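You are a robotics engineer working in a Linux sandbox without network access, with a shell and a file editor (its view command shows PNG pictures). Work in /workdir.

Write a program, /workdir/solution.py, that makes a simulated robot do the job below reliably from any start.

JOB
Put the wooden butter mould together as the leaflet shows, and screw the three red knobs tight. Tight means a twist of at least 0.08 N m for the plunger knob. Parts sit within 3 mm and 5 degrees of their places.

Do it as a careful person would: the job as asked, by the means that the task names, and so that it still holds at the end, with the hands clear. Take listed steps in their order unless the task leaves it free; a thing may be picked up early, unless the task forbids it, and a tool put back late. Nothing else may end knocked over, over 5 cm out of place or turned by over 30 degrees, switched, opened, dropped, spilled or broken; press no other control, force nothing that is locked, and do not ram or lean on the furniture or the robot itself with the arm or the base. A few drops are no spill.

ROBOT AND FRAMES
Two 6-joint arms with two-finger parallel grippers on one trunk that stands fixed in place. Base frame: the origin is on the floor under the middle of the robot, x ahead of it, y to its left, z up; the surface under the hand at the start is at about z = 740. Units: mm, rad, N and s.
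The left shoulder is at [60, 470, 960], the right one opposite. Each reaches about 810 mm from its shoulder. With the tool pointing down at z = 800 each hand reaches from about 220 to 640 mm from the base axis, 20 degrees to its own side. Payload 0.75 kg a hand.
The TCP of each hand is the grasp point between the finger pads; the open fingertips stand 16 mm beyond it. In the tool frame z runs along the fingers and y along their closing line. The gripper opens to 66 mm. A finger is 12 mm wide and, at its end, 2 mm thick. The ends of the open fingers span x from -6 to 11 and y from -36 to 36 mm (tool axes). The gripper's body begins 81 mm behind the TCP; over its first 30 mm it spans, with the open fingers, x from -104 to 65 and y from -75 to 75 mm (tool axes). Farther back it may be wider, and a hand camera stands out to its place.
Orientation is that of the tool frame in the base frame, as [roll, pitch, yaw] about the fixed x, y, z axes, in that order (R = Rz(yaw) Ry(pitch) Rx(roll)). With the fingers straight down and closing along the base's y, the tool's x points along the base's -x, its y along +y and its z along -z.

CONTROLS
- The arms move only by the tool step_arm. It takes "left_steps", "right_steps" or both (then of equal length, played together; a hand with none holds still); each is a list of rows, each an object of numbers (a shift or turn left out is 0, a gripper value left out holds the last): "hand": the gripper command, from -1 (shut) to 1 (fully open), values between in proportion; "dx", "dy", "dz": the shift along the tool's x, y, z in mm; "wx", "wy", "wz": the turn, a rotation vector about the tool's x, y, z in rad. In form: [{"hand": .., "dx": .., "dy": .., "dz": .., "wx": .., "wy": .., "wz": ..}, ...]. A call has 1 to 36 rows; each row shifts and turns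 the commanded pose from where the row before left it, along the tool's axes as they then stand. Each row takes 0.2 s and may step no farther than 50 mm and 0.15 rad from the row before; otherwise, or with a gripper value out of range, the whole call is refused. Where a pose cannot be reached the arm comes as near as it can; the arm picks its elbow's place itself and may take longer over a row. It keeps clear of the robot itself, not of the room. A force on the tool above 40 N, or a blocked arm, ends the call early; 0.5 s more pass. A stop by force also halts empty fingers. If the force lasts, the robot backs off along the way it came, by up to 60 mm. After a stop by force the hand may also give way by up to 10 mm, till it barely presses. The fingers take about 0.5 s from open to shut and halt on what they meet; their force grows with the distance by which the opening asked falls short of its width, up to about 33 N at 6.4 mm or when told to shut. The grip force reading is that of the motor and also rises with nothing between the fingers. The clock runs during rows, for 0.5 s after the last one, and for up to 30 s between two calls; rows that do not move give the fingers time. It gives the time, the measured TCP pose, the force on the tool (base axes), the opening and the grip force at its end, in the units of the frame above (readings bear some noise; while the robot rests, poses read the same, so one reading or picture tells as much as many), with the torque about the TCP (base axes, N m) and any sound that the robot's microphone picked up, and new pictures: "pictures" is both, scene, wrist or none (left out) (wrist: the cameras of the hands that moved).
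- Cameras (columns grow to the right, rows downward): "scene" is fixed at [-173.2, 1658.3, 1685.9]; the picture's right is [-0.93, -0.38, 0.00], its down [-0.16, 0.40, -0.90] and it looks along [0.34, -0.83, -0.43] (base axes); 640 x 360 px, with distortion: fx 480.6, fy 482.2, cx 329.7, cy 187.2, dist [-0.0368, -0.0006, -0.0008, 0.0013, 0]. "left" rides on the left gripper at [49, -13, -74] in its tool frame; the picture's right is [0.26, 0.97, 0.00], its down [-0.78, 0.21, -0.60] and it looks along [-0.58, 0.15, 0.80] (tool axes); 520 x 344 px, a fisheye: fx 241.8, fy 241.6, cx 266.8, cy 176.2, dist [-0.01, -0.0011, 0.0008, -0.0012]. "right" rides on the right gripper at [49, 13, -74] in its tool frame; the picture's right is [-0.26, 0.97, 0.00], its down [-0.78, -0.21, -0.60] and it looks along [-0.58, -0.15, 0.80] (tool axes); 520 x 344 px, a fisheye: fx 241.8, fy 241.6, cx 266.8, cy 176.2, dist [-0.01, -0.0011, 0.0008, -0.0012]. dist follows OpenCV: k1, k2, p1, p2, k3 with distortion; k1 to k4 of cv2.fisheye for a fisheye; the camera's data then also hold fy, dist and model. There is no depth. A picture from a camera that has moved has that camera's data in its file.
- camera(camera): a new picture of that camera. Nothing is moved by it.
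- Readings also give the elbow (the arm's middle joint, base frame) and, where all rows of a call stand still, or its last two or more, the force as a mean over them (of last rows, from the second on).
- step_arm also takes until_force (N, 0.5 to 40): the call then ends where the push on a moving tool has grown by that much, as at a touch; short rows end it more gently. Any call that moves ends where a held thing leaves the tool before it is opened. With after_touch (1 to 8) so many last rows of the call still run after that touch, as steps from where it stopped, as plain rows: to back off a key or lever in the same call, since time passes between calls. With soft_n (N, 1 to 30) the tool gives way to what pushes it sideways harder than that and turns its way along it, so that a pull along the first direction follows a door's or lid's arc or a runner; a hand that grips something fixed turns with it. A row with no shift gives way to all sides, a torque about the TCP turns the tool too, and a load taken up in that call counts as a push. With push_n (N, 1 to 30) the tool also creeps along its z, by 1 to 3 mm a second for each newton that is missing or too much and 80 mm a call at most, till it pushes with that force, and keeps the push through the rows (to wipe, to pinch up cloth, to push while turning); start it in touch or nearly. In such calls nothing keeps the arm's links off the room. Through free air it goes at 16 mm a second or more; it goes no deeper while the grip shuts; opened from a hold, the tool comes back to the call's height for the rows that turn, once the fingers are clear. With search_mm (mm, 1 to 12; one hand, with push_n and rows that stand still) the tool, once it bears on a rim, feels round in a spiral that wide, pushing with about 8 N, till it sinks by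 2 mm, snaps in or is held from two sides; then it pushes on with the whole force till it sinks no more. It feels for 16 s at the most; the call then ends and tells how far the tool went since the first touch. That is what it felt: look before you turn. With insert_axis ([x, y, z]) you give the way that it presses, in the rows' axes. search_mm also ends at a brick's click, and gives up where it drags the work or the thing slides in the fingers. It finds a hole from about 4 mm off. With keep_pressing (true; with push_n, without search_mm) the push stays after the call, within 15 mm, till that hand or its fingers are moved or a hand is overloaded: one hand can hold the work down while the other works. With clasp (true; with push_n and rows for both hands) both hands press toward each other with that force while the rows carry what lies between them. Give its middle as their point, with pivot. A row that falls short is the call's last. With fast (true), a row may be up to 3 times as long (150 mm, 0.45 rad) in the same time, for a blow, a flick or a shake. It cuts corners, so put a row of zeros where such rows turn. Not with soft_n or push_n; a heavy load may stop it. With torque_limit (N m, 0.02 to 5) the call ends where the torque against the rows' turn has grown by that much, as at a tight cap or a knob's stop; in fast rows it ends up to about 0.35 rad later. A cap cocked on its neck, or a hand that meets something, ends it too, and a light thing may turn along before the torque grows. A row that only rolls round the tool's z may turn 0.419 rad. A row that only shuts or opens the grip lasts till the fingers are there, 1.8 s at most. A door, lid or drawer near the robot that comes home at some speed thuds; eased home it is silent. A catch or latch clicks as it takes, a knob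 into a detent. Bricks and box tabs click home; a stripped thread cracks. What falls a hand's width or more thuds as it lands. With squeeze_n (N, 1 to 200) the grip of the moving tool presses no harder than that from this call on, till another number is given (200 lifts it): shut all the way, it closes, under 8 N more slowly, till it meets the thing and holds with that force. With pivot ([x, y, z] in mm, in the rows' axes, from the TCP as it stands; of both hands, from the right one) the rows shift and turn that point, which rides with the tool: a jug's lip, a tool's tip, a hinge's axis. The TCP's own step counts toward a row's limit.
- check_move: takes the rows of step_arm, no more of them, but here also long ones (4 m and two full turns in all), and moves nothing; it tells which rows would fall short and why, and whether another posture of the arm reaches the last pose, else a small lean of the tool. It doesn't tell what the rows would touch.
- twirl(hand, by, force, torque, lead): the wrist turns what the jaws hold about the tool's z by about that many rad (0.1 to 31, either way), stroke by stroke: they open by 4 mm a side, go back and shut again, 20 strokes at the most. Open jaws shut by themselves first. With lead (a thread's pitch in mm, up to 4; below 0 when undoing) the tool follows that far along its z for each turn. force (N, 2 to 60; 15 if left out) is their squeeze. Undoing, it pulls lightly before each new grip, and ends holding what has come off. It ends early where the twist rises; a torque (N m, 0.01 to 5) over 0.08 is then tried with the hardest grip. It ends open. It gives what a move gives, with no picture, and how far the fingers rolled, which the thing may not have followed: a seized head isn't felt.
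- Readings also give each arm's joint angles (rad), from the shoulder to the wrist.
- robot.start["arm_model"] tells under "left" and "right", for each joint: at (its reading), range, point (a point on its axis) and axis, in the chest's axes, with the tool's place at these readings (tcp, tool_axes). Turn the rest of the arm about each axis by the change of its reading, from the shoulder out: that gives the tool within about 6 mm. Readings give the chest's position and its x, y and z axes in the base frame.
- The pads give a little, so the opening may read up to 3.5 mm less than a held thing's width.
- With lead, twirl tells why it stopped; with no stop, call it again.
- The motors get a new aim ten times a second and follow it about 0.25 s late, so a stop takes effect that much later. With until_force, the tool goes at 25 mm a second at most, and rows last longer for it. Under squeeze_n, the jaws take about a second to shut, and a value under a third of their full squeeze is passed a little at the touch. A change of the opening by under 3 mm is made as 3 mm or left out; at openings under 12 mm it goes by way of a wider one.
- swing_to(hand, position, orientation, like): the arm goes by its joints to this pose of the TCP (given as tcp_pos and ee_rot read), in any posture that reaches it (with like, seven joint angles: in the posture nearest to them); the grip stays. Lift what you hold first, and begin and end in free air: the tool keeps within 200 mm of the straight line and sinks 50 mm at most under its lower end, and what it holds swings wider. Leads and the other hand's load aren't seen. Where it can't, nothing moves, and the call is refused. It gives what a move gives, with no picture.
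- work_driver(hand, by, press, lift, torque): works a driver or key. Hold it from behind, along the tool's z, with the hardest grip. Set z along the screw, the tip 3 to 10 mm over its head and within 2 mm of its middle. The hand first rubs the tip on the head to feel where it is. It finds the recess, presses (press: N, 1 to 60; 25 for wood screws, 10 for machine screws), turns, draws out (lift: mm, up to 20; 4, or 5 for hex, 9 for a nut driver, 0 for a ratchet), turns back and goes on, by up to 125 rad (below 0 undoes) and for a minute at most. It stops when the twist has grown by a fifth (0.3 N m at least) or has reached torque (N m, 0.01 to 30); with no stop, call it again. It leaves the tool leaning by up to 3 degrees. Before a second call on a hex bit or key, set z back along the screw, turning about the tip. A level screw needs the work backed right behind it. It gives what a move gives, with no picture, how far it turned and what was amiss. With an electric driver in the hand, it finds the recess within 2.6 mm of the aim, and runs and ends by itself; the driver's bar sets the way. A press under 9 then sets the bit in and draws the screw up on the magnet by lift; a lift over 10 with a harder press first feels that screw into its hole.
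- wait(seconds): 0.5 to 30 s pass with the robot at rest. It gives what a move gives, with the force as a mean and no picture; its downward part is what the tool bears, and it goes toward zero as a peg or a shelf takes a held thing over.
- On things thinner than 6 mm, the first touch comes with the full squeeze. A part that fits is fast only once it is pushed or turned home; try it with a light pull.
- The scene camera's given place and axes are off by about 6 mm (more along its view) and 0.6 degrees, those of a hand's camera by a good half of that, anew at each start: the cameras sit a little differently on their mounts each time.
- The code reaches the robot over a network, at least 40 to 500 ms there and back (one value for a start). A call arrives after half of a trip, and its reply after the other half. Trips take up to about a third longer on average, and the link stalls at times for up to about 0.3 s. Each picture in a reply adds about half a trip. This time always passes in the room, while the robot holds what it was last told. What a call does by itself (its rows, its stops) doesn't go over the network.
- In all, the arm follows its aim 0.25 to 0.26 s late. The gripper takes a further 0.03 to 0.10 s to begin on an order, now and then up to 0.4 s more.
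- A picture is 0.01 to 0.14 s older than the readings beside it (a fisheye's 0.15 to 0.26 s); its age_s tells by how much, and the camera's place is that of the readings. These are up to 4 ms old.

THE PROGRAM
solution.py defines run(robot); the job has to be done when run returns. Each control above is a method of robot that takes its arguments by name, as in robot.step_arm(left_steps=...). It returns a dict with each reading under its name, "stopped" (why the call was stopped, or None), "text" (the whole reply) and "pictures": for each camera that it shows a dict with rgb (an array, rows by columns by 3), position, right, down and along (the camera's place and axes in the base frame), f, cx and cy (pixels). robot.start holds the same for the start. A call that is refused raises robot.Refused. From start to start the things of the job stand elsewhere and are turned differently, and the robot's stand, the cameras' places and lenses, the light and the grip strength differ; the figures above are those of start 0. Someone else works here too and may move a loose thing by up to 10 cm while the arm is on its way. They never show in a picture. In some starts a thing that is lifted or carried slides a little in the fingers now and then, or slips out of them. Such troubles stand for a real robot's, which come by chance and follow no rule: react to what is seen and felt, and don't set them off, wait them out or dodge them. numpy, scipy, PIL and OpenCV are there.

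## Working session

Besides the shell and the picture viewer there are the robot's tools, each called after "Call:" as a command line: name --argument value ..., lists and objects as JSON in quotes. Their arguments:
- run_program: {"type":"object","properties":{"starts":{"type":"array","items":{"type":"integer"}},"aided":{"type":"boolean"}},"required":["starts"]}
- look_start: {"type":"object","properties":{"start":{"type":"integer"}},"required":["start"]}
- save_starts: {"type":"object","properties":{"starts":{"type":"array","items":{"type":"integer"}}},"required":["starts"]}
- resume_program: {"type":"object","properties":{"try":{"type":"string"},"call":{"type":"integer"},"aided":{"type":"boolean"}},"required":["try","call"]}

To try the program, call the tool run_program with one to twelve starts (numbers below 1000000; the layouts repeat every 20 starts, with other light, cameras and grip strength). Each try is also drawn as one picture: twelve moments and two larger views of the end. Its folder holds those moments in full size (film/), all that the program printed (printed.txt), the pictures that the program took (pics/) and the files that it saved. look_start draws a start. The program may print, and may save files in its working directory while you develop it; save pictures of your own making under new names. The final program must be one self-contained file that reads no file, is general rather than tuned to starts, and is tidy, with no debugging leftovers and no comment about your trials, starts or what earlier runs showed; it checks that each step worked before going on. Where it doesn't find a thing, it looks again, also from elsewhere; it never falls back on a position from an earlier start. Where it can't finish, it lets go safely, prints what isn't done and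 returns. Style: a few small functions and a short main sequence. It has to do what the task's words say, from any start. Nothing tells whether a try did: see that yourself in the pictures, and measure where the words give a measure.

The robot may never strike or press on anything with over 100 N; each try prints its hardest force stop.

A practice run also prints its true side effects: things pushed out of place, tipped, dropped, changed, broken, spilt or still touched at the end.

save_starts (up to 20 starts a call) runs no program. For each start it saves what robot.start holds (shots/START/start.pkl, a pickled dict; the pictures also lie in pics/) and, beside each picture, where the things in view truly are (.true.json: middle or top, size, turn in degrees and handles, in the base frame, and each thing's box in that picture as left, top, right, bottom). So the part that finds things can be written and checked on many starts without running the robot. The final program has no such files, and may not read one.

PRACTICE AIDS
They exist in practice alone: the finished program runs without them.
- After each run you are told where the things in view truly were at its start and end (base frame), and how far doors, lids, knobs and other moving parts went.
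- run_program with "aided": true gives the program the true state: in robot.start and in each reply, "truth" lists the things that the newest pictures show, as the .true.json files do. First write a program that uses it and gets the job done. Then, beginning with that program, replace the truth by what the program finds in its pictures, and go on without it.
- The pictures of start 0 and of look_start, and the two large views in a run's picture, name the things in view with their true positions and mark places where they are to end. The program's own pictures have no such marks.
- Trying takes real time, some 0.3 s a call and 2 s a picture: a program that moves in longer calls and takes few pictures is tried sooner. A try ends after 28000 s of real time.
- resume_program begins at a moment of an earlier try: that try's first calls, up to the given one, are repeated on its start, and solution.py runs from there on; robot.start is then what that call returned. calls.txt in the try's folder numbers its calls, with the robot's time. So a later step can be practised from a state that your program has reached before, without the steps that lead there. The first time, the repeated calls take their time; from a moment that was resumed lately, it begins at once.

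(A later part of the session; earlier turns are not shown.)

```bash
cd /workdir; ls; ls src dev | head -100; wc -l src/*.py solution.py; cat dev/hooks.py
```

```text
dev
pics
runs
shots
solution.py
src
start0
dev:
__pycache__
a1.py
a2.py
a3.py
basic.py
bund.py
c1.pkl
c1.py
c2.pkl
c2.py
c3.py
ca.pkl
cb.pkl
col.pkl
col.py
d1.py
d2.py
dry.py
dv.py
e.sh
ed.py
ev.sh
f1.py
f2.py
f3.py
f4.py
fake.py
fing.pkl
fk.sh
fr.pkl
fr1.py
fr2.py
fr3.py
fr4.py
fr5.py
h1.py
h2.py
h3.py
h4.py
h5.py
hooks.py
i1.py
i2.py
i3.py
j1.py
k1.py
k5.py
k6.py
k7.py
kin0.py
l1.py
l2.py
lay.png
lay.py
leaf0.pkl
leaf10.pkl
leaf11.pkl
leaf12.pkl
leaf13.pkl
leaf2.pkl
leaf3.pkl
leaf4.pkl
leaf5.pkl
leaf6.pkl
leaf7.pkl
leaf8.pkl
m.png
mc.py
mcw.py
mcx.py
mont.py
mounts.pkl
o1.py
o2.py
old4.py
p8.py
p9.py
prog.py
q1.py
q2.py
replay.txt
rp.py
s1.py
s2.py
s3.py
scenes.png
sol021.py
t0.py
tr.sh
truth0.pkl
truth10.pkl
truth11.pkl
truth12.pkl
truth2.pkl
truth3.pkl
truth4.pkl
truth5.pkl
truth6.pkl
truth8.pkl
    91 src/p1_geometry.py
   179 src/p2_shapes.py
   212 src/p3_arm.py
   183 src/p4_vision.py
   341 src/p5_scene.py
   162 src/p6_plan.py
   237 src/p7_act.py
   290 src/p8_job.py
  1798 solution.py
  3493 total


# ---- development hooks (never part of the final program)
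import pickle as _pk, time as _tm, traceback as _tb, sys as _sys
np.set_printoptions(precision=2, suppress=True, linewidth=200)
_F = None
def _say(*a):
    if _F: print(f"[{len(_R.log)-1} t{_R.time:.0f}]", *a, file=_F, flush=True)
class _Rec:
    def __init__(s, robot):
        s.r = robot; s.start = robot.start; s.Refused = robot.Refused; s.time = 0; s.truth = []; s.old = []
        s.log = [('start', {}, s.start)]
        if robot.start['time'] > 0: _resume(s, open('/workdir/dev/replay.txt').read().strip())
    def __getattr__(s, name):
        def call(**kw):
            r = getattr(s.r, name)(**kw)
            s.log.append((name, kw, r)); s.time = r.get('time', s.time); s.last = r
            if r.get('truth'): s.truth = r['truth']
            odd = [l for l in r['text'].split('\n') if l and not l.startswith(('stops so', 'time', 'left_', 'right_', 'chest')) and 'joints allow' not in l]
            if odd and not kw.get('pictures') or r['stopped']: _say('   TEXT', name, r['stopped'], odd)
            return r
        return call
def _resume(rec, f):
    class U(_pk.Unpickler):
        def persistent_load(s, n): return rec if n == 'robot' else globals()[n]
    scene = U(open(f, 'rb')).load()[0]; rec.log *= int(f.split('snap_')[1][:4]) + 1; g = globals()
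    for t in scene.things + scene.fixtures:
        n = Thing(t.name, t.local); t.__dict__ = {**n.__dict__, **t.__dict__, 'shape': n.shape, 'boxes': n.boxes, 'extent': n.extent}
    Scene.__init__ = lambda s, robot: s.__dict__.update(scene.__dict__)
    g['find_camera'] = g['survey'] = lambda *a: True; rec.start = {**rec.start, 'pictures': dict(left=0, right=0)}
    if n := sum(t.support is scene.base for t in scene.things): g['draw_base_near'] = g['survey']; g['_SKIP'] = n; del LEAFLET[:n]
_SKIP = 0
def _deg(g): return g * [1, 1, 1, 57.3, 57.3, 57.3]
def _wrap(name, before=None, after=None):
    f = globals()[name]
    def g(*a, **k):
        if before: _say(name, before(*a, **k))
        r = f(*a, **k)
        if after: after(r, *a, **k)
        return r
    globals()[name] = g
_q = [None]
def _overlay(scene, view):
    im = cv2.resize(np.asarray(view.lens['rgb'])[..., ::-1], None, fx=2, fy=2, interpolation=cv2.INTER_CUBIC)
    for t in scene.things:
        for x, y in (view.pixels(apply(t.pose, visible_edges(view, t, scene.things)[:, 0])) + .5) * 2 - .5: cv2.circle(im, (int(x * 8), int(y * 8)), 9, (0, 255, 0) if t.hand else (255, 255, 0), -1, cv2.LINE_AA, 3)
    im = im[::-1, ::-1].copy(); cv2.putText(im, str(len(_R.log) - 1), (10, 40), 0, 1.2, (255, 255, 255), 2); cv2.imwrite(f'ov_{len(_R.log)-1:04d}.jpg', im)
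_measure = Scene.measure
def _m(scene, view, thing, *a, **k):
    _q[0] = None; p = thing.local; r = _measure(scene, view, thing, *a, **k)
    if _q[0] and scene.table_colour and len(scene.fixtures) > 1: _say('     m', thing.name, bool(r), np.array(_q[0]), _deg(gap(p, thing.local)))
    return r
Scene.measure = _m
_wrap('credible', after=lambda r, *a: _q.__setitem__(0, a))
_wrap('check_standing', after=lambda r, scene, view, *a: _overlay(scene, view))
_wrap('check_held', after=lambda r, scene, view, *a: _overlay(scene, view))
_wrap('look', after=lambda view, scene, arm: (_overlay(scene, view), _say('  look', arm.name, [t.name for t in scene.things if t.lost])))
_wrap('take', lambda s, m: (m.thing.name, m.arm.name, m.thing.pose[:3, 3], 'tilt', round(57.3 * tilt(m.thing.pose @ m.grip)), 'goal', m.goal[:3, 3]),
      lambda r, s, m: _say('  took', m.arm.opening, _deg(gap(pose(), m.thing.local @ m.grip))))
_wrap('locate', lambda s, t: t.name, lambda r, s, t: _say('  located', t.name, _deg(gap(pose(), t.pose))))
_wrap('release', lambda s, t: t.name)
_wrap('sits', after=lambda r, s, t, seat, *a: norm(t.pose[:2, 3] - s.things[0].pose[:2, 3]) < 110 and _say('  sits', t.name, r, _deg(gap(seat.place, inv(s.named('base')[0].pose) @ t.pose)), _deg(gap(nearest(seat_poses(s, seat), t.pose), t.pose))))
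_wrap('map_table', after=lambda r, s, v: _say('map', [(t.name, t.pose[:2, 3].round().tolist()) for t in s.things + s.fixtures if not t.support], 'lost', [t.name for t in s.things if t.lost]))
class _P(_pk.Pickler):
    def persistent_id(s, o): return o.__name__ if isinstance(o, type) and globals().get(o.__name__) is o and o.__module__ == Scene.__module__ else 'robot' if isinstance(o, _Rec) else None
View.__getstate__ = lambda v: {k: x for k, x in v.__dict__.items() if k in ('arm', 'joints', 'lens', 'free')}
def _snap(tag, *a):
    if _F: _P(open(f'snap_{len(_R.log)-1:04d}_{tag}.pkl', 'wb')).dump((*a, _R.truth))
_wrap('identify', lambda s, v, t: (_snap('id_' + t.name, s, v, t), t.name)[1], lambda r, s, v, t: _say('  identified', r))
_wrap('advance', lambda s, seat: (_snap('adv', s, _SKIP + [x is seat for x in LEAFLET].index(True)), seat.kind)[1])
_wrap('tighten', after=lambda r, *a: _say('tight', r))
_tw = Arm.twist
Arm.twist = lambda arm: (lambda t: (_say('  twist', round(t, 3)), t)[1])(_tw(arm))
_ease, _creep, _cur = ease, Arm.creep, []
def ease(arm, tip, goal, *a, **k):
    _cur[:] = [tip, goal]; n = len(_R.log)
    try: r = _ease(arm, tip, goal, *a, **k); _say('  eased' if r < 2.2 else '  BLOCKED', round(r, 1), 'in', len(_R.log) - n, 'Fz', arm.bearing, _deg(gap(goal, arm.tool @ tip))); return r
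    finally: _cur.clear()
def _f(arm, tip, step, way):
    goal = _cur[1] if _cur else moved(arm.tool @ tip, step); _creep(arm, tip, step, way)
    _say('       l', _deg(gap(goal, arm.tool @ tip)), 'Fz', arm.bearing, 'lead', (1e3 * (inverse(inv(arm.shoulder) @ arm.aim) - arm.joints)).round())
Arm.creep = _f
_take, _dropped = take, set()
def take(scene, move):
    import os
    _take(scene, move); k = int(os.getcwd().split('start')[-1]) if 'start' in os.getcwd() else 0
    if 900 <= k < 1000 and move.pinch.lifts and move.thing not in _dropped:
        _dropped.add(move.thing); h = np.random.default_rng(k + 1000 * len(_dropped)).uniform(55, 100); move.arm.rise(h); move.arm.open_to(min(66, move.pinch.width + 7)); move.arm.shut_on(0); move.arm.lose_aim(); raise Mishap(f'FORCED DROP {h:.0f}')
_persist = persist
def persist(scene, step):
    n = len(_R.log)
    def limited(scene):
        if len(_R.log) > n + 300: raise Unfinished('DEV LIMIT')
        return step(scene)
    _persist(scene, limited)
_run = run
def run(robot):
    global _R, _F
    _R = _Rec(robot); _F = open('trace.txt', 'w'); t0 = _tm.process_time(); _say(__import__('os').getcwd())
    globals()['print'] = lambda *a, **k: __import__('builtins').print(*a, **k) if k else (_say('PRINT', *a), None)[1]
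    try: _run(_R); _say('END')
    except Exception: _say(_tb.format_exc())
    finally: _say('cpu', _tm.process_time() - t0); _pk.dump(_R.log, open('log.pkl', 'wb'))
```

```bash
cd /workdir/src; cat p1_geometry.py p2_shapes.py p3_arm.py
```

```text
"""Put the wooden butter mould together and screw its three knobs tight.

The hand cameras find the parts by colour and measure them by fitting their edges. One Kalman
filter holds the parts' poses and the errors of both arms. The base is drawn to where both hands
reach it; then each part is looked at, taken, measured in the fingers, eased home and checked.
"""
from collections import namedtuple
from contextlib import suppress
from copy import deepcopy
from functools import cache, cached_property, partial
from itertools import islice, product

import cv2
import numpy as np
from numpy.linalg import inv, norm
from scipy.ndimage import grey_erosion
from scipy.optimize import lsq_linear
from scipy.spatial import ConvexHull, cKDTree
from scipy.spatial.transform import Rotation

TABLE = 740.0
X, Y, Z = np.eye(3)
RANDOM = np.random.default_rng(0)


class Mishap(Exception):
    """A move or a check went wrong; the step can be tried again."""


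class Unfinished(Exception):
    """The job cannot be brought to its end."""


# ---------------------------------------------------------------------------------------------
# Poses are 4 x 4 matrices; a step is a shift and a rotation vector. Most helpers take stacks.

def unit(vectors):
    return vectors / np.maximum(norm(vectors, axis=-1, keepdims=True), 1e-12)


def turn(axis, angle=1.0):
    vectors = np.multiply.outer(angle, axis)
    return Rotation.from_rotvec(vectors.reshape(-1, 3)).as_matrix().reshape(*vectors.shape, 3)


def pose(place=(0, 0, 0), rotation=np.eye(3)):
    result = np.zeros(np.broadcast_shapes(np.shape(place)[:-1], np.shape(rotation)[:-2]) + (4, 4))
    result[..., :3, :3], result[..., :3, 3], result[..., 3, 3] = rotation, place, 1
    return result


def at(x=0.0, y=0.0, z=0.0, yaw=0.0):
    return pose(np.stack(np.broadcast_arrays(x, y, z), -1), turn(Z, yaw))


def apply(frame, points):
    return points @ np.swapaxes(frame[..., :3, :3], -1, -2) + frame[..., None, :3, 3]


def moved(frame, step):
    """The frame shifted, and turned about its own origin, in the outer axes."""
    return pose(frame[..., :3, 3] + step[..., :3], turn(step[..., 3:]) @ frame[..., :3, :3])


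def gap(start, end):
    """The step that moves start to end."""
    rotation = Rotation.from_matrix(end[..., :3, :3] @ np.swapaxes(start[..., :3, :3], -1, -2))
    return np.concatenate([end[..., :3, 3] - start[..., :3, 3], rotation.as_rotvec()], -1)


def lever(centre, frame):
    """The matrix that makes a frame's own step of a step about centre."""
    result = np.eye(6)
    result[:3, 3:] = np.cross(np.eye(3), frame[:3, 3] - centre).T
    return result


def tilt(tool):
    """How far a tool leans from pointing straight down."""
    return np.arccos(np.clip(-tool[..., 2, 2], -1, 1))


def flat(shift, yaw):
    """The spread of a step on a level surface."""
    return np.array([shift, shift, 0, 0, 0, yaw])


def grid(*axes):
    return np.stack(np.meshgrid(*axes, indexing="ij"), -1).reshape(-1, len(axes)).astype(float)


# ---------------------------------------------------------------------------------------------
# The things, upright, with the origin in the middle of the underside. An edge is sampled as
# rows of (point, run to the next point, normal of one face, normal of the other face).
# A thing also lies still when turned by one of its rests, and rocks back upright from the angle "rocks".
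# A pinch closes along an axis through a point of the thing, and has that point at a spot of the tool.

Shape = namedtuple("Shape", "colour edges boxes pinches symmetry rests rocks", defaults=((), 2, (), 0))
Pinch = namedtuple("Pinch", "point axis width opening cost lifts spot", defaults=(0, True, (3, 0, 8)))
LYING = X * np.pi / 2


def edge(start, end, normal, other, spacing=2.5):
    run = np.subtract(end, start)
    count = max(1, round(norm(run) / spacing))
    return np.array([[start + run * (i + 0.5) / count, run / count, normal, other] for i in range(count)])


def prism(outline, low, high, floor=-Z):
    """The edges of an anticlockwise outline drawn up along z; a clockwise one is a hole."""
    corners = np.c_[outline, np.zeros(len(outline))]
    following = np.roll(corners, -1, 0)
    normals = np.cross(unit(following - corners), Z)
    return np.vstack([line for i, (a, b) in enumerate(zip(corners, following)) for line in (
        edge(a + high * Z, b + high * Z, normals[i], Z),
        edge(a + low * Z, b + low * Z, normals[i], floor),
        edge(a + low * Z, a + high * Z, normals[i], normals[i - 1]))])


def lathe(profile, count=40):
    """The edges of a body turned from a (radius, height) profile."""
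    points = np.insert(np.array(profile, float), 1, 0, 1)
    normals = np.cross(Y, unit(np.diff(points, axis=0)))
    pitch, lines = 2 * np.pi / count, []
    for point, following, below, above in zip(points[1:], points[2:], normals, normals[1:]):
        lines.append([[point, Y * point[0] * pitch, below, above]])
        if above[0] > 0.1:
            lines.append(edge(point, following, turn(Z, pitch / 2) @ above, turn(Z, -pitch / 2) @ above))
    return np.vstack([np.vstack(lines) @ turn(Z, pitch * i) for i in range(count)])


def oblong(half_x, half_y, x=0, y=0):
    return np.array([(-1, -1), (1, -1), (1, 1), (-1, 1)]) * (half_x, half_y) + (x, y)


def box(half_x, half_y, low, high, x=0, y=0):
    return [(x - half_x, y - half_y, low), (x + half_x, y + half_y, high)]


def pillar(radius, low, high):
    return [box(radius * np.cos(a), radius * np.sin(a), low, high) for a in (0.35, 0.785, 1.22)]


def slots(places, z, depth):
    """The outline of chamfered slots cut into a plate from the level z."""
    way = np.sign(depth)
    cut = [(-8.35, 0), (-6.55, 1.8), (-6.55, abs(depth)), (6.55, abs(depth)), (6.55, 1.8), (8.35, 0)]
    return [(x + way * across, z + way * into) for x in places for across, into in cut]


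def all_round(height, width, opening, **options):
    """Pinches across an upright cylinder."""
    return [Pinch(height * Z, axis, width, opening, **options) for axis in turn(Z, np.arange(12) * np.pi / 12) @ X]


def plate(colour, outline, boxes, tabs, rests):
    """A plate is taken by its faces, best high in the middle, or edgewise by a tab (x, z, axis, width, cost)."""
    half, top = np.max(outline, 0)
    pinches = [Pinch((x * min(62, half - 8), 0, z * top), Y, 12, 23, 0.7 - z + 0.4 * abs(x))
               for x, z in product((0, -1, 1), (0.7, 0.25))]
    pinches += [Pinch((x, 0, z), axis, width, width + 7, cost) for x, z, axis, width, cost in tabs]
    return Shape(colour, prism(outline, -6, 6) @ turn(X, -np.pi / 2), boxes, pinches, 2, rests)


def side_shape():
    outline = [(-115, 0), (115, 0), (115, 56), *slots((93, 31, -31, -93), 56, -28.6), (-115, 56)]
    teeth = [box(24.2, 6, 0, 56, x) for x in (-62, 0, 62)] + [box(7.6, 6, 0, 56, x) for x in (-107.4, 107.4)]
    tabs = [(x, *tab, 0.5 + abs(x) / 100) for x in (0, -62, 62) for tab in ((49, X, 48.4), (28, Z, 56))]
    return plate("pale", outline, [box(115, 6, 0, 28), *teeth], tabs, [LYING])


def crosspiece_shape(colour, height, tenon=()):
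    outline = [(-53, 0), *slots((-31, 31), 0, 22.5), (53, 0), (53, height), *tenon, (-53, height)]
    legs = [box(24.2, 6, 0, 30), box(7.6, 6, 0, 30, -45.4), box(7.6, 6, 0, 30, 45.4)]
    boxes = [box(53, 6, 22.5, height), box(10.8, 6, 30, max(z for _, z in outline)), *legs]
    tabs = [(0, 74, X, 21.6, 0.25) if tenon else (0, height / 2, Z, height, 0.5),
            (0, 9, X, 48.4, 0.6), (-45.4, 9, X, 15.2, 1), (45.4, 9, X, 15.2, 1)]
    return plate(colour, outline, boxes, tabs, [LYING, Y * np.pi / 2])


def yoke_shape():
    ring = turn(Z, np.arange(24) * np.pi / 12)[:, :2, 0] * 8.6
    holes = [ring + (x, 0) for x in (-62, 0, 62)] + [oblong(6.75, 11.75, x) for x in (-93, 93)]
    edges = np.vstack([prism(oblong(115, 22), 0, 11.8)] + [prism(hole[::-1], 0, 11.8) for hole in holes])
    boxes = [box(86.2, 22, 0, 11.8)] + [part for s in (1, -1) for part in (
        box(7.6, 22, 0, 11.8, 107.4 * s), box(115, 5.1, 0, 11.8, 0, 16.9 * s))]
    webs = [Pinch((x, y, 12), X, 15.2, 22, lifts=False) for x in (-107.4, 107.4) for y in (-6, -3, 0, 3, 6)]
    faces = [Pinch((x, y, 6), Z, 12, 23, 0.5) for x in (-31, 31) for y in (-10, 10)]
    return Shape("russet", edges, boxes, [Pinch(6 * Z, Y, 44, 60), *faces, *webs], 2, [LYING], 0.8)


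def plunger_shape():
    stem = lathe([(0, 15), (8, 15), (8, 76), (6, 79), (3.25, 79), (3.25, 89), (0, 89)])
    pinches = [*all_round(58, 16, 34), *all_round(70, 16, 34, cost=0.6, spot=(3.5, 0, 11)),
               Pinch(6 * Z, X, 48, 58, 0.7), Pinch(6 * Z, Y, 48, 58, 0.7)]
    return Shape("pale", np.vstack([prism(oblong(24, 24), 0, 15), stem]),
                 [box(24, 24, 0, 15), *pillar(8, 0, 76), box(2.3, 2.3, 0, 89)], pinches, 4, [X * 1.84, LYING], 0.5)


def knob_shape():
    edges = lathe([(0, 0), (12.2, 0), (16, 7.8), (16, 19.3), (11.3, 26), (0, 26)])
    pinches = all_round(11.5, 29.5, 43, spot=(0, 0, 8)) + all_round(16, 29.5, 43, cost=1, spot=(3.5, 0, 11.5))
    return Shape("red", edges, [*pillar(15.7, 7.7, 19.2), box(7.8, 7.8, 0, 26)], pinches, 12, [LYING, X * np.pi], 0.45)


def base_shape():
    grooves = [prism(oblong(116.5, 7, 0, y)[::-1], 16, 23, Z) for y in (-31, 31)]
    rim = [part for s in (1, -1) for part in (box(140, 13.5, 0, 23, 0, 51.5 * s), box(11.7, 65, 0, 23, 128.3 * s))]
    ridge = [Pinch((x, 0, 24.5), Y, 48, 58, 0.003 * abs(x), False) for x in (0, -35, 35, -70, 70)]
    return Shape("dark", np.vstack([prism(oblong(140, 65), 0, 23), *grooves]),
                 [box(140, 65, 0, 16), box(140, 24, 0, 23), *rim], ridge)


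def rack_shape(half_x, half_y, rows):
    grooves = [prism(oblong(half_x - 11.5, 8.2, 0, y)[::-1], 8, 20, Z) for y in rows]
    return Shape("any", np.vstack([prism(oblong(half_x, half_y), 0, 20), *grooves]), [box(half_x, half_y, 0, 20)])


RACKS = {"long rack": {-21: "side", 21: "side"},
         "short rack": {-66: "divider", -22: "divider", 22: "end", 66: "end"}}
TENON = [(10.8, 63), (10.8, 79), (8.8, 81), (-8.8, 81), (-10.8, 79), (-10.8, 63)]
SHAPES = {
    "base": base_shape(),
    "side": side_shape(),
    "divider": crosspiece_shape("pale", 49),
    "end": crosspiece_shape("russet", 63, TENON),
    "plunger": plunger_shape(),
    "yoke": yoke_shape(),
    "knob": knob_shape(),
    "long rack": rack_shape(130, 40, RACKS["long rack"]),
    "short rack": rack_shape(67, 85, RACKS["short rack"]),
    "leaflet": Shape(None, None, [box(100 - 8 * i, 212, 0, 24 * (i + 1)) for i in range(12)]),
    "trunk": Shape(None, None, [box(170, 700, 0, 100)]),
}

# Sections through a finger in the tool frame: z, x and y of both inner corners, outer y; y counts from the pad.
FINGER = np.array([(15, -1.5, 0, 9, 0, 2), (-20, -13.7, 3.5, 16, 3.5, 17.5), (-40, -21, 5.5, 20, 5.5, 22),
                   (-52, -25, 6.5, 30.5, 8.2, 23), (-60, -22, 6.5, 31, 8.3, 23), (-80, -12, 6.5, 19, 8.5, 23)])
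# Points of the hand's body: the fingers' rail, the bracket on one side and the camera on the other.
PALM = np.vstack([grid(np.linspace(-35, 35, 6), np.linspace(-75, 75, 13), [-81]), grid((-35, 35), (-75, 75), [-111]),
                  grid(np.linspace(-105, -49, 5), np.linspace(-24, 24, 5), [-95]), grid([-114], (-24, 24), [-117]),
                  grid([35, 50, 65], np.linspace(-35, 35, 6), [-68])])


def finger_points(opening, side, levels):
    """The corners of one finger's sections at these levels of the tool's z."""
    sections = np.array([np.interp(levels, FINGER[::-1, 0], column[::-1]) for column in FINGER.T]).T
    return (sections[:, [[1, 2, 0], [3, 4, 0], [1, 5, 0], [3, 5, 0]]].reshape(-1, 3) + opening / 2 * Y) * (1, side, 1)


@cache
def hand_points(opening):
    levels = np.r_[15:-10:-2.5, -10:-80:-8]
    return np.vstack([finger_points(opening, 1, levels), finger_points(opening, -1, levels), PALM])


def symmetries(shape):
    """The turns about its upright axis that leave a shape as it is."""
    return at(yaw=np.linspace(0, 2 * np.pi, shape.symmetry, endpoint=False))


def fingers_shape(opening):
    """The lines of the fingers that stand out in their own camera's picture."""
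    lines = np.vstack([edge((-24.5, 6.4, -50), (-1.1, -0.1, 14.9), -Y, -Z, 1.5),
                       edge((-1.1, -0.1, 14.9), (8.8, -0.1, 14.9), -Y, Z, 0.7),
                       edge((8.8, 2.0, 14.9), (15.8, 17.1, -20), X, Y, 1.0)])
    lines[:, 0, 1] += opening / 2
    return Shape("black", np.vstack([lines, lines * (1, -1, 1)]), [])


# ---------------------------------------------------------------------------------------------
# The arms

UPPER_ARM, ELBOW_SET = np.hypot(300, 59.55), np.arctan2(59.55, 300)
FOREARM, HAND, STRETCH, SHOULDER_END = 300.0, 199.85, 597.0, 1.215
STICKY = np.array([False, True, True, False, False, False])


def forward(joints):
    """The tool's pose, from the shoulder."""
    upper = turn(Z, joints[0]) @ turn(Y, joints[1])
    fore = upper @ turn(Y, joints[2])
    tool = fore @ turn(Z, joints[3]) @ turn(Y, joints[4]) @ turn(Z, joints[5])
    return pose((upper @ turn(Y, ELBOW_SET) * UPPER_ARM + fore * FOREARM + tool * HAND) @ Z, tool)


def inverse(tool):
    """The joint angles for tool poses given from the shoulder."""
    x, y, z = (tool[..., :3, 3] - tool[..., :3, 2] * HAND).T
    cosine = (x * x + y * y + z * z - UPPER_ARM ** 2 - FOREARM ** 2) / (2 * UPPER_ARM * FOREARM)
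    bend, swing = np.arccos(np.clip(cosine, -1, 1)), np.arctan2(y, x)
    pitch = np.arctan2(np.hypot(x, y), z) - np.arctan2(FOREARM * np.sin(bend), UPPER_ARM + FOREARM * np.cos(bend))
    wrist = turn(Y, -pitch - bend) @ turn(Z, -swing) @ tool[..., :3, :3]
    return np.stack([swing, pitch - ELBOW_SET, bend + ELBOW_SET, np.arctan2(wrist[..., 1, 2], wrist[..., 0, 2]),
                     np.arccos(np.clip(wrist[..., 2, 2], -1, 1)), np.arctan2(wrist[..., 2, 1], -wrist[..., 2, 0])], -1)


def lead_for(joints, heading):
    """What the joints have to be told beyond their goal to overcome weight and friction."""
    load = (np.sin(joints[1] + ELBOW_SET) + np.sin(joints[1] + joints[2])) / 2
    return (heading * (2, 10 + 12 * load, 9, 2, 3, 5) - (0, 25 * load, 6, 0, 0, 0)) / 1000


def tool_at(x, y, z, yaw=0.0, lean_x=0.0, lean_y=0.0):
    """A tool pointing down, turned by yaw and then leant about a level axis."""
    return pose((x, y, z), turn((lean_x, lean_y, 0)) @ turn(Z, yaw) @ turn(Y, np.pi))


class Arm:
    """One arm with its gripper and camera. Its poses are true ones, not the motors' readings."""

    # The errors: of the shoulder's pose, of each joint, of the camera's mount, and passing play.
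    SPREAD = np.r_[3, 3, 6, [0.008] * 3, [0.025] * 6, [3.5] * 3, [0.005] * 3, [0.4] * 3, [0.0025] * 3]

    def __init__(self, robot, name, side):
        self.robot, self.name, self.side = robot, name, side
        self.shoulder = at(60, 470 * side, 960)
        self.errors = np.zeros(len(self.SPREAD))
        self.note(robot.start)
        self.lose_aim()
        picture = robot.start["pictures"][name]
        axes = Rotation.from_matrix(np.transpose([picture[key] for key in ("right", "down", "along")]))
        self.mount = inv(self.reading) @ pose(picture["position"], axes.as_matrix())

    def note(self, reply):
        self.angles = list(map(float, reply[self.name + "_joint angles"]))
        self.joints = np.delete(self.angles, 2) * (-self.side, 1, 1, -self.side, 1, -self.side)
        self.reading = self.shoulder @ forward(self.joints)
        self.opening, self.bearing = reply[self.name + "_opening"], reply[self.name + "_ft_force"][2]
        return reply

    def correct(self, step):
        self.errors = self.errors + step

    def tool_for(self, joints, errors):
        return moved(moved(self.shoulder, errors[:6]) @ forward(joints + errors[6:12]), errors[18:])

    def camera_for(self, joints, errors):
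        return self.tool_for(joints, errors) @ moved(self.mount, errors[12:18])

    def joints_for(self, tool):
        shoulder = moved(self.shoulder, self.errors[:6])
        return inverse(inv(shoulder) @ moved(tool, -self.errors[18:])) - self.errors[6:12]

    @property
    def tool(self):
        return self.tool_for(self.joints, self.errors)

    def wrist(self, tool):
        return tool[..., :3, 3] - tool[..., :3, 2] * HAND - self.shoulder[:3, 3] - self.errors[:3]

    def line_to(self, place):
        """The direction from the shoulder to a place."""
        x, y = place[:2, 3] - self.shoulder[:2, 3]
        return np.arctan2(y, x)

    def leeway(self, tools):
        """How far the poses keep off the joints' limits and a straight elbow or wrist: 0 is barely, 1 is amply."""
        _, shoulder, elbow, twist, bend, roll = self.joints_for(tools).T
        return np.min([(STRETCH + 0.1 - norm(self.wrist(tools), axis=-1)) / 6, (SHOULDER_END - shoulder) / 0.03,
                       (2.67 - elbow) / 0.02, (1.9 - abs(twist)) / 0.2, (bend - 0.12) / 0.18, (2.1 - bend) / 0.1,
                       (2.98 - abs(roll)) / 0.25], 0)

    def stance(self, tool):
        """The arguments of tool_at for this pose, with the yaw that the wrist's roll allows."""
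        lean = unit(np.cross(-Z, tool[:3, 2])) * tilt(tool)
        ahead, wrist = -turn(-lean) @ tool[:3, 0], self.wrist(tool)
        yaw = np.unwrap([np.arctan2(wrist[1], wrist[0]), np.arctan2(ahead[1], ahead[0])])[1]
        return np.r_[tool[:3, 3], yaw, lean[:2]]

    def drawn_in(self, tool):
        """The pose, brought toward the shoulder as far as the arm's length asks."""
        x, y, z = self.wrist(tool)
        excess = max(0, 1 - np.sqrt(STRETCH ** 2 - z * z) / np.hypot(x, y))
        return at(-x * excess, -y * excess) @ tool

    def can_lift(self, tool):
        return self.leeway(self.drawn_in(at(z=110) @ tool)) > 0

    def path(self, corners, stride=32):
        """Poses one row apart, from the first corner through the others."""
        stances, poses = [self.stance(corner) for corner in corners], []
        for start, end in zip(stances, stances[1:]):
            change = end - start
            count = int(max(norm(change[:3]) / stride, (abs(change[3]) + norm(change[4:])) / 0.11)) + 1
            poses += [self.drawn_in(tool_at(*(start + change * (i + 1) / count))) for i in range(count)]
        return np.array(poses)

    def call(self, control, **arguments):
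        try:
            return self.note(getattr(self.robot, control)(**arguments))
        except self.robot.Refused as refusal:
            self.lose_aim()
            raise Mishap(f"the {self.name} arm refused a move") from refusal

    def lose_aim(self):
        self.aim, self.heading = self.reading, np.zeros(6)

    def send(self, rows, **options):
        for first in range(0, len(rows), 36):
            reply = self.call("step_arm", **{self.name + "_steps": rows[first:first + 36]}, **options)
            if reason := reply["stopped"] or "out of reach" in reply["text"] and "out of reach":
                self.lose_aim()
                if "torque grew" not in reason:
                    raise Mishap(f"the {self.name} arm stopped ({reason})")
        return reply

    def drive(self, aims, stride=48):
        """Give the joints these aims, one after the other."""
        rows = []
        for joints in aims:
            joints[1] = min(joints[1], SHOULDER_END)
            step = gap(self.aim, self.shoulder @ forward(joints))
            count = int(max(norm(step[:3]) / stride, norm(step[3:]) / 0.145)) + 1
            for _ in range(count):
                own = (step / count).reshape(2, 3) @ self.aim[:3, :3]
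                rows.append(dict(zip(("dx", "dy", "dz", "wx", "wy", "wz"), own.ravel().tolist())))
                self.aim = moved(self.aim, step / count)
        self.send(rows)

    def follow(self, poses):
        """Go through the poses, taking up the shoulder's friction wherever it has to turn back."""
        postures, aims = [self.joints, *self.joints_for(poses)], []
        for last, joints in zip(postures, postures[1:]):
            before, self.heading = self.heading, np.where(abs(joints - last) > 0.002, np.sign(joints - last), self.heading)
            if self.heading[1] != before[1]:
                aims.append(last + lead_for(last, self.heading))
            aims.append(joints + lead_for(joints, self.heading))
        self.drive(aims)

    def creep(self, tip, step, way):
        """Move a frame on the tool by a short step. Shoulder and elbow only turn as they would along the way."""
        heading = np.sign(self.joints_for(at(*way) @ self.tool) - self.joints)
        kept = inverse(inv(self.shoulder) @ self.aim) - self.joints
        lead = np.where(STICKY & (heading != self.heading), lead_for(self.joints, heading), kept)
        nudged = np.array([self.tool_for(self.joints + nudge, self.errors) for nudge in 1e-6 * np.eye(6)])
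        weights = np.diag([1, 1, 1, 60, 60, 60.0])
        weights[:3, :3] -= 0.6 * np.outer(way, way)
        bounds = [np.where(STICKY & (heading == -sign), 0, sign) for sign in (-1, 1)]
        change = lsq_linear(weights @ gap(self.tool @ tip, nudged @ tip).T / 1e-6, weights @ step, bounds, "bvls").x
        self.heading = heading
        self.drive([self.joints + lead + change], stride=9)

    def rise(self, height):
        self.follow(self.path([self.tool, at(z=height) @ self.tool], 14))

    def relax(self):
        """Stop pressing on whatever the tool touches."""
        self.heading = np.zeros(6)
        self.drive([self.joints + lead_for(self.joints, self.heading)])

    def renew_aim(self):
        """In free air, give the motors a known aim; stops and long runs of rows leave it uncertain."""
        self.aim = self.shoulder @ forward(self.joints + lead_for(self.joints, self.heading))
        angles = Rotation.from_matrix(self.aim[:3, :3]).as_euler("xyz")
        with suppress(Mishap):
            self.call("swing_to", hand=self.name, position=self.aim[:3, 3].tolist(), orientation=angles.tolist(),
                      like=self.angles)

    def open_to(self, opening):
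        self.send([{"hand": opening / 33 - 1}, {"dz": 0.0}])

    def shut_on(self, width, squeeze=200):
        """Shut the fingers. Tells whether they met a thing of this width."""
        self.send([{"hand": -1.0}, {"dz": 0.0}], squeeze_n=squeeze)
        return -4.5 < self.opening - width < 2.5

    def roll(self, angle, **options):
        """Roll the wrist to this angle. Tells whether a rising twist stopped it."""
        change = angle - self.joints[5]
        count = int(abs(change) / 0.3) + 1
        self.aim = self.aim @ at(yaw=change)
        return bool(self.send([{"wz": float(change / count)}] * count, **options)["stopped"])

    def twist(self):
        """The torque about the vertical, as a mean of several readings."""
        return np.mean([self.send([{"dz": 0.0}])[self.name + "_ft_torque"][2] for _ in range(6)])

    def picture(self):
        return self.send([{"dz": 0.0}], pictures="wrist")["pictures"][self.name]
```

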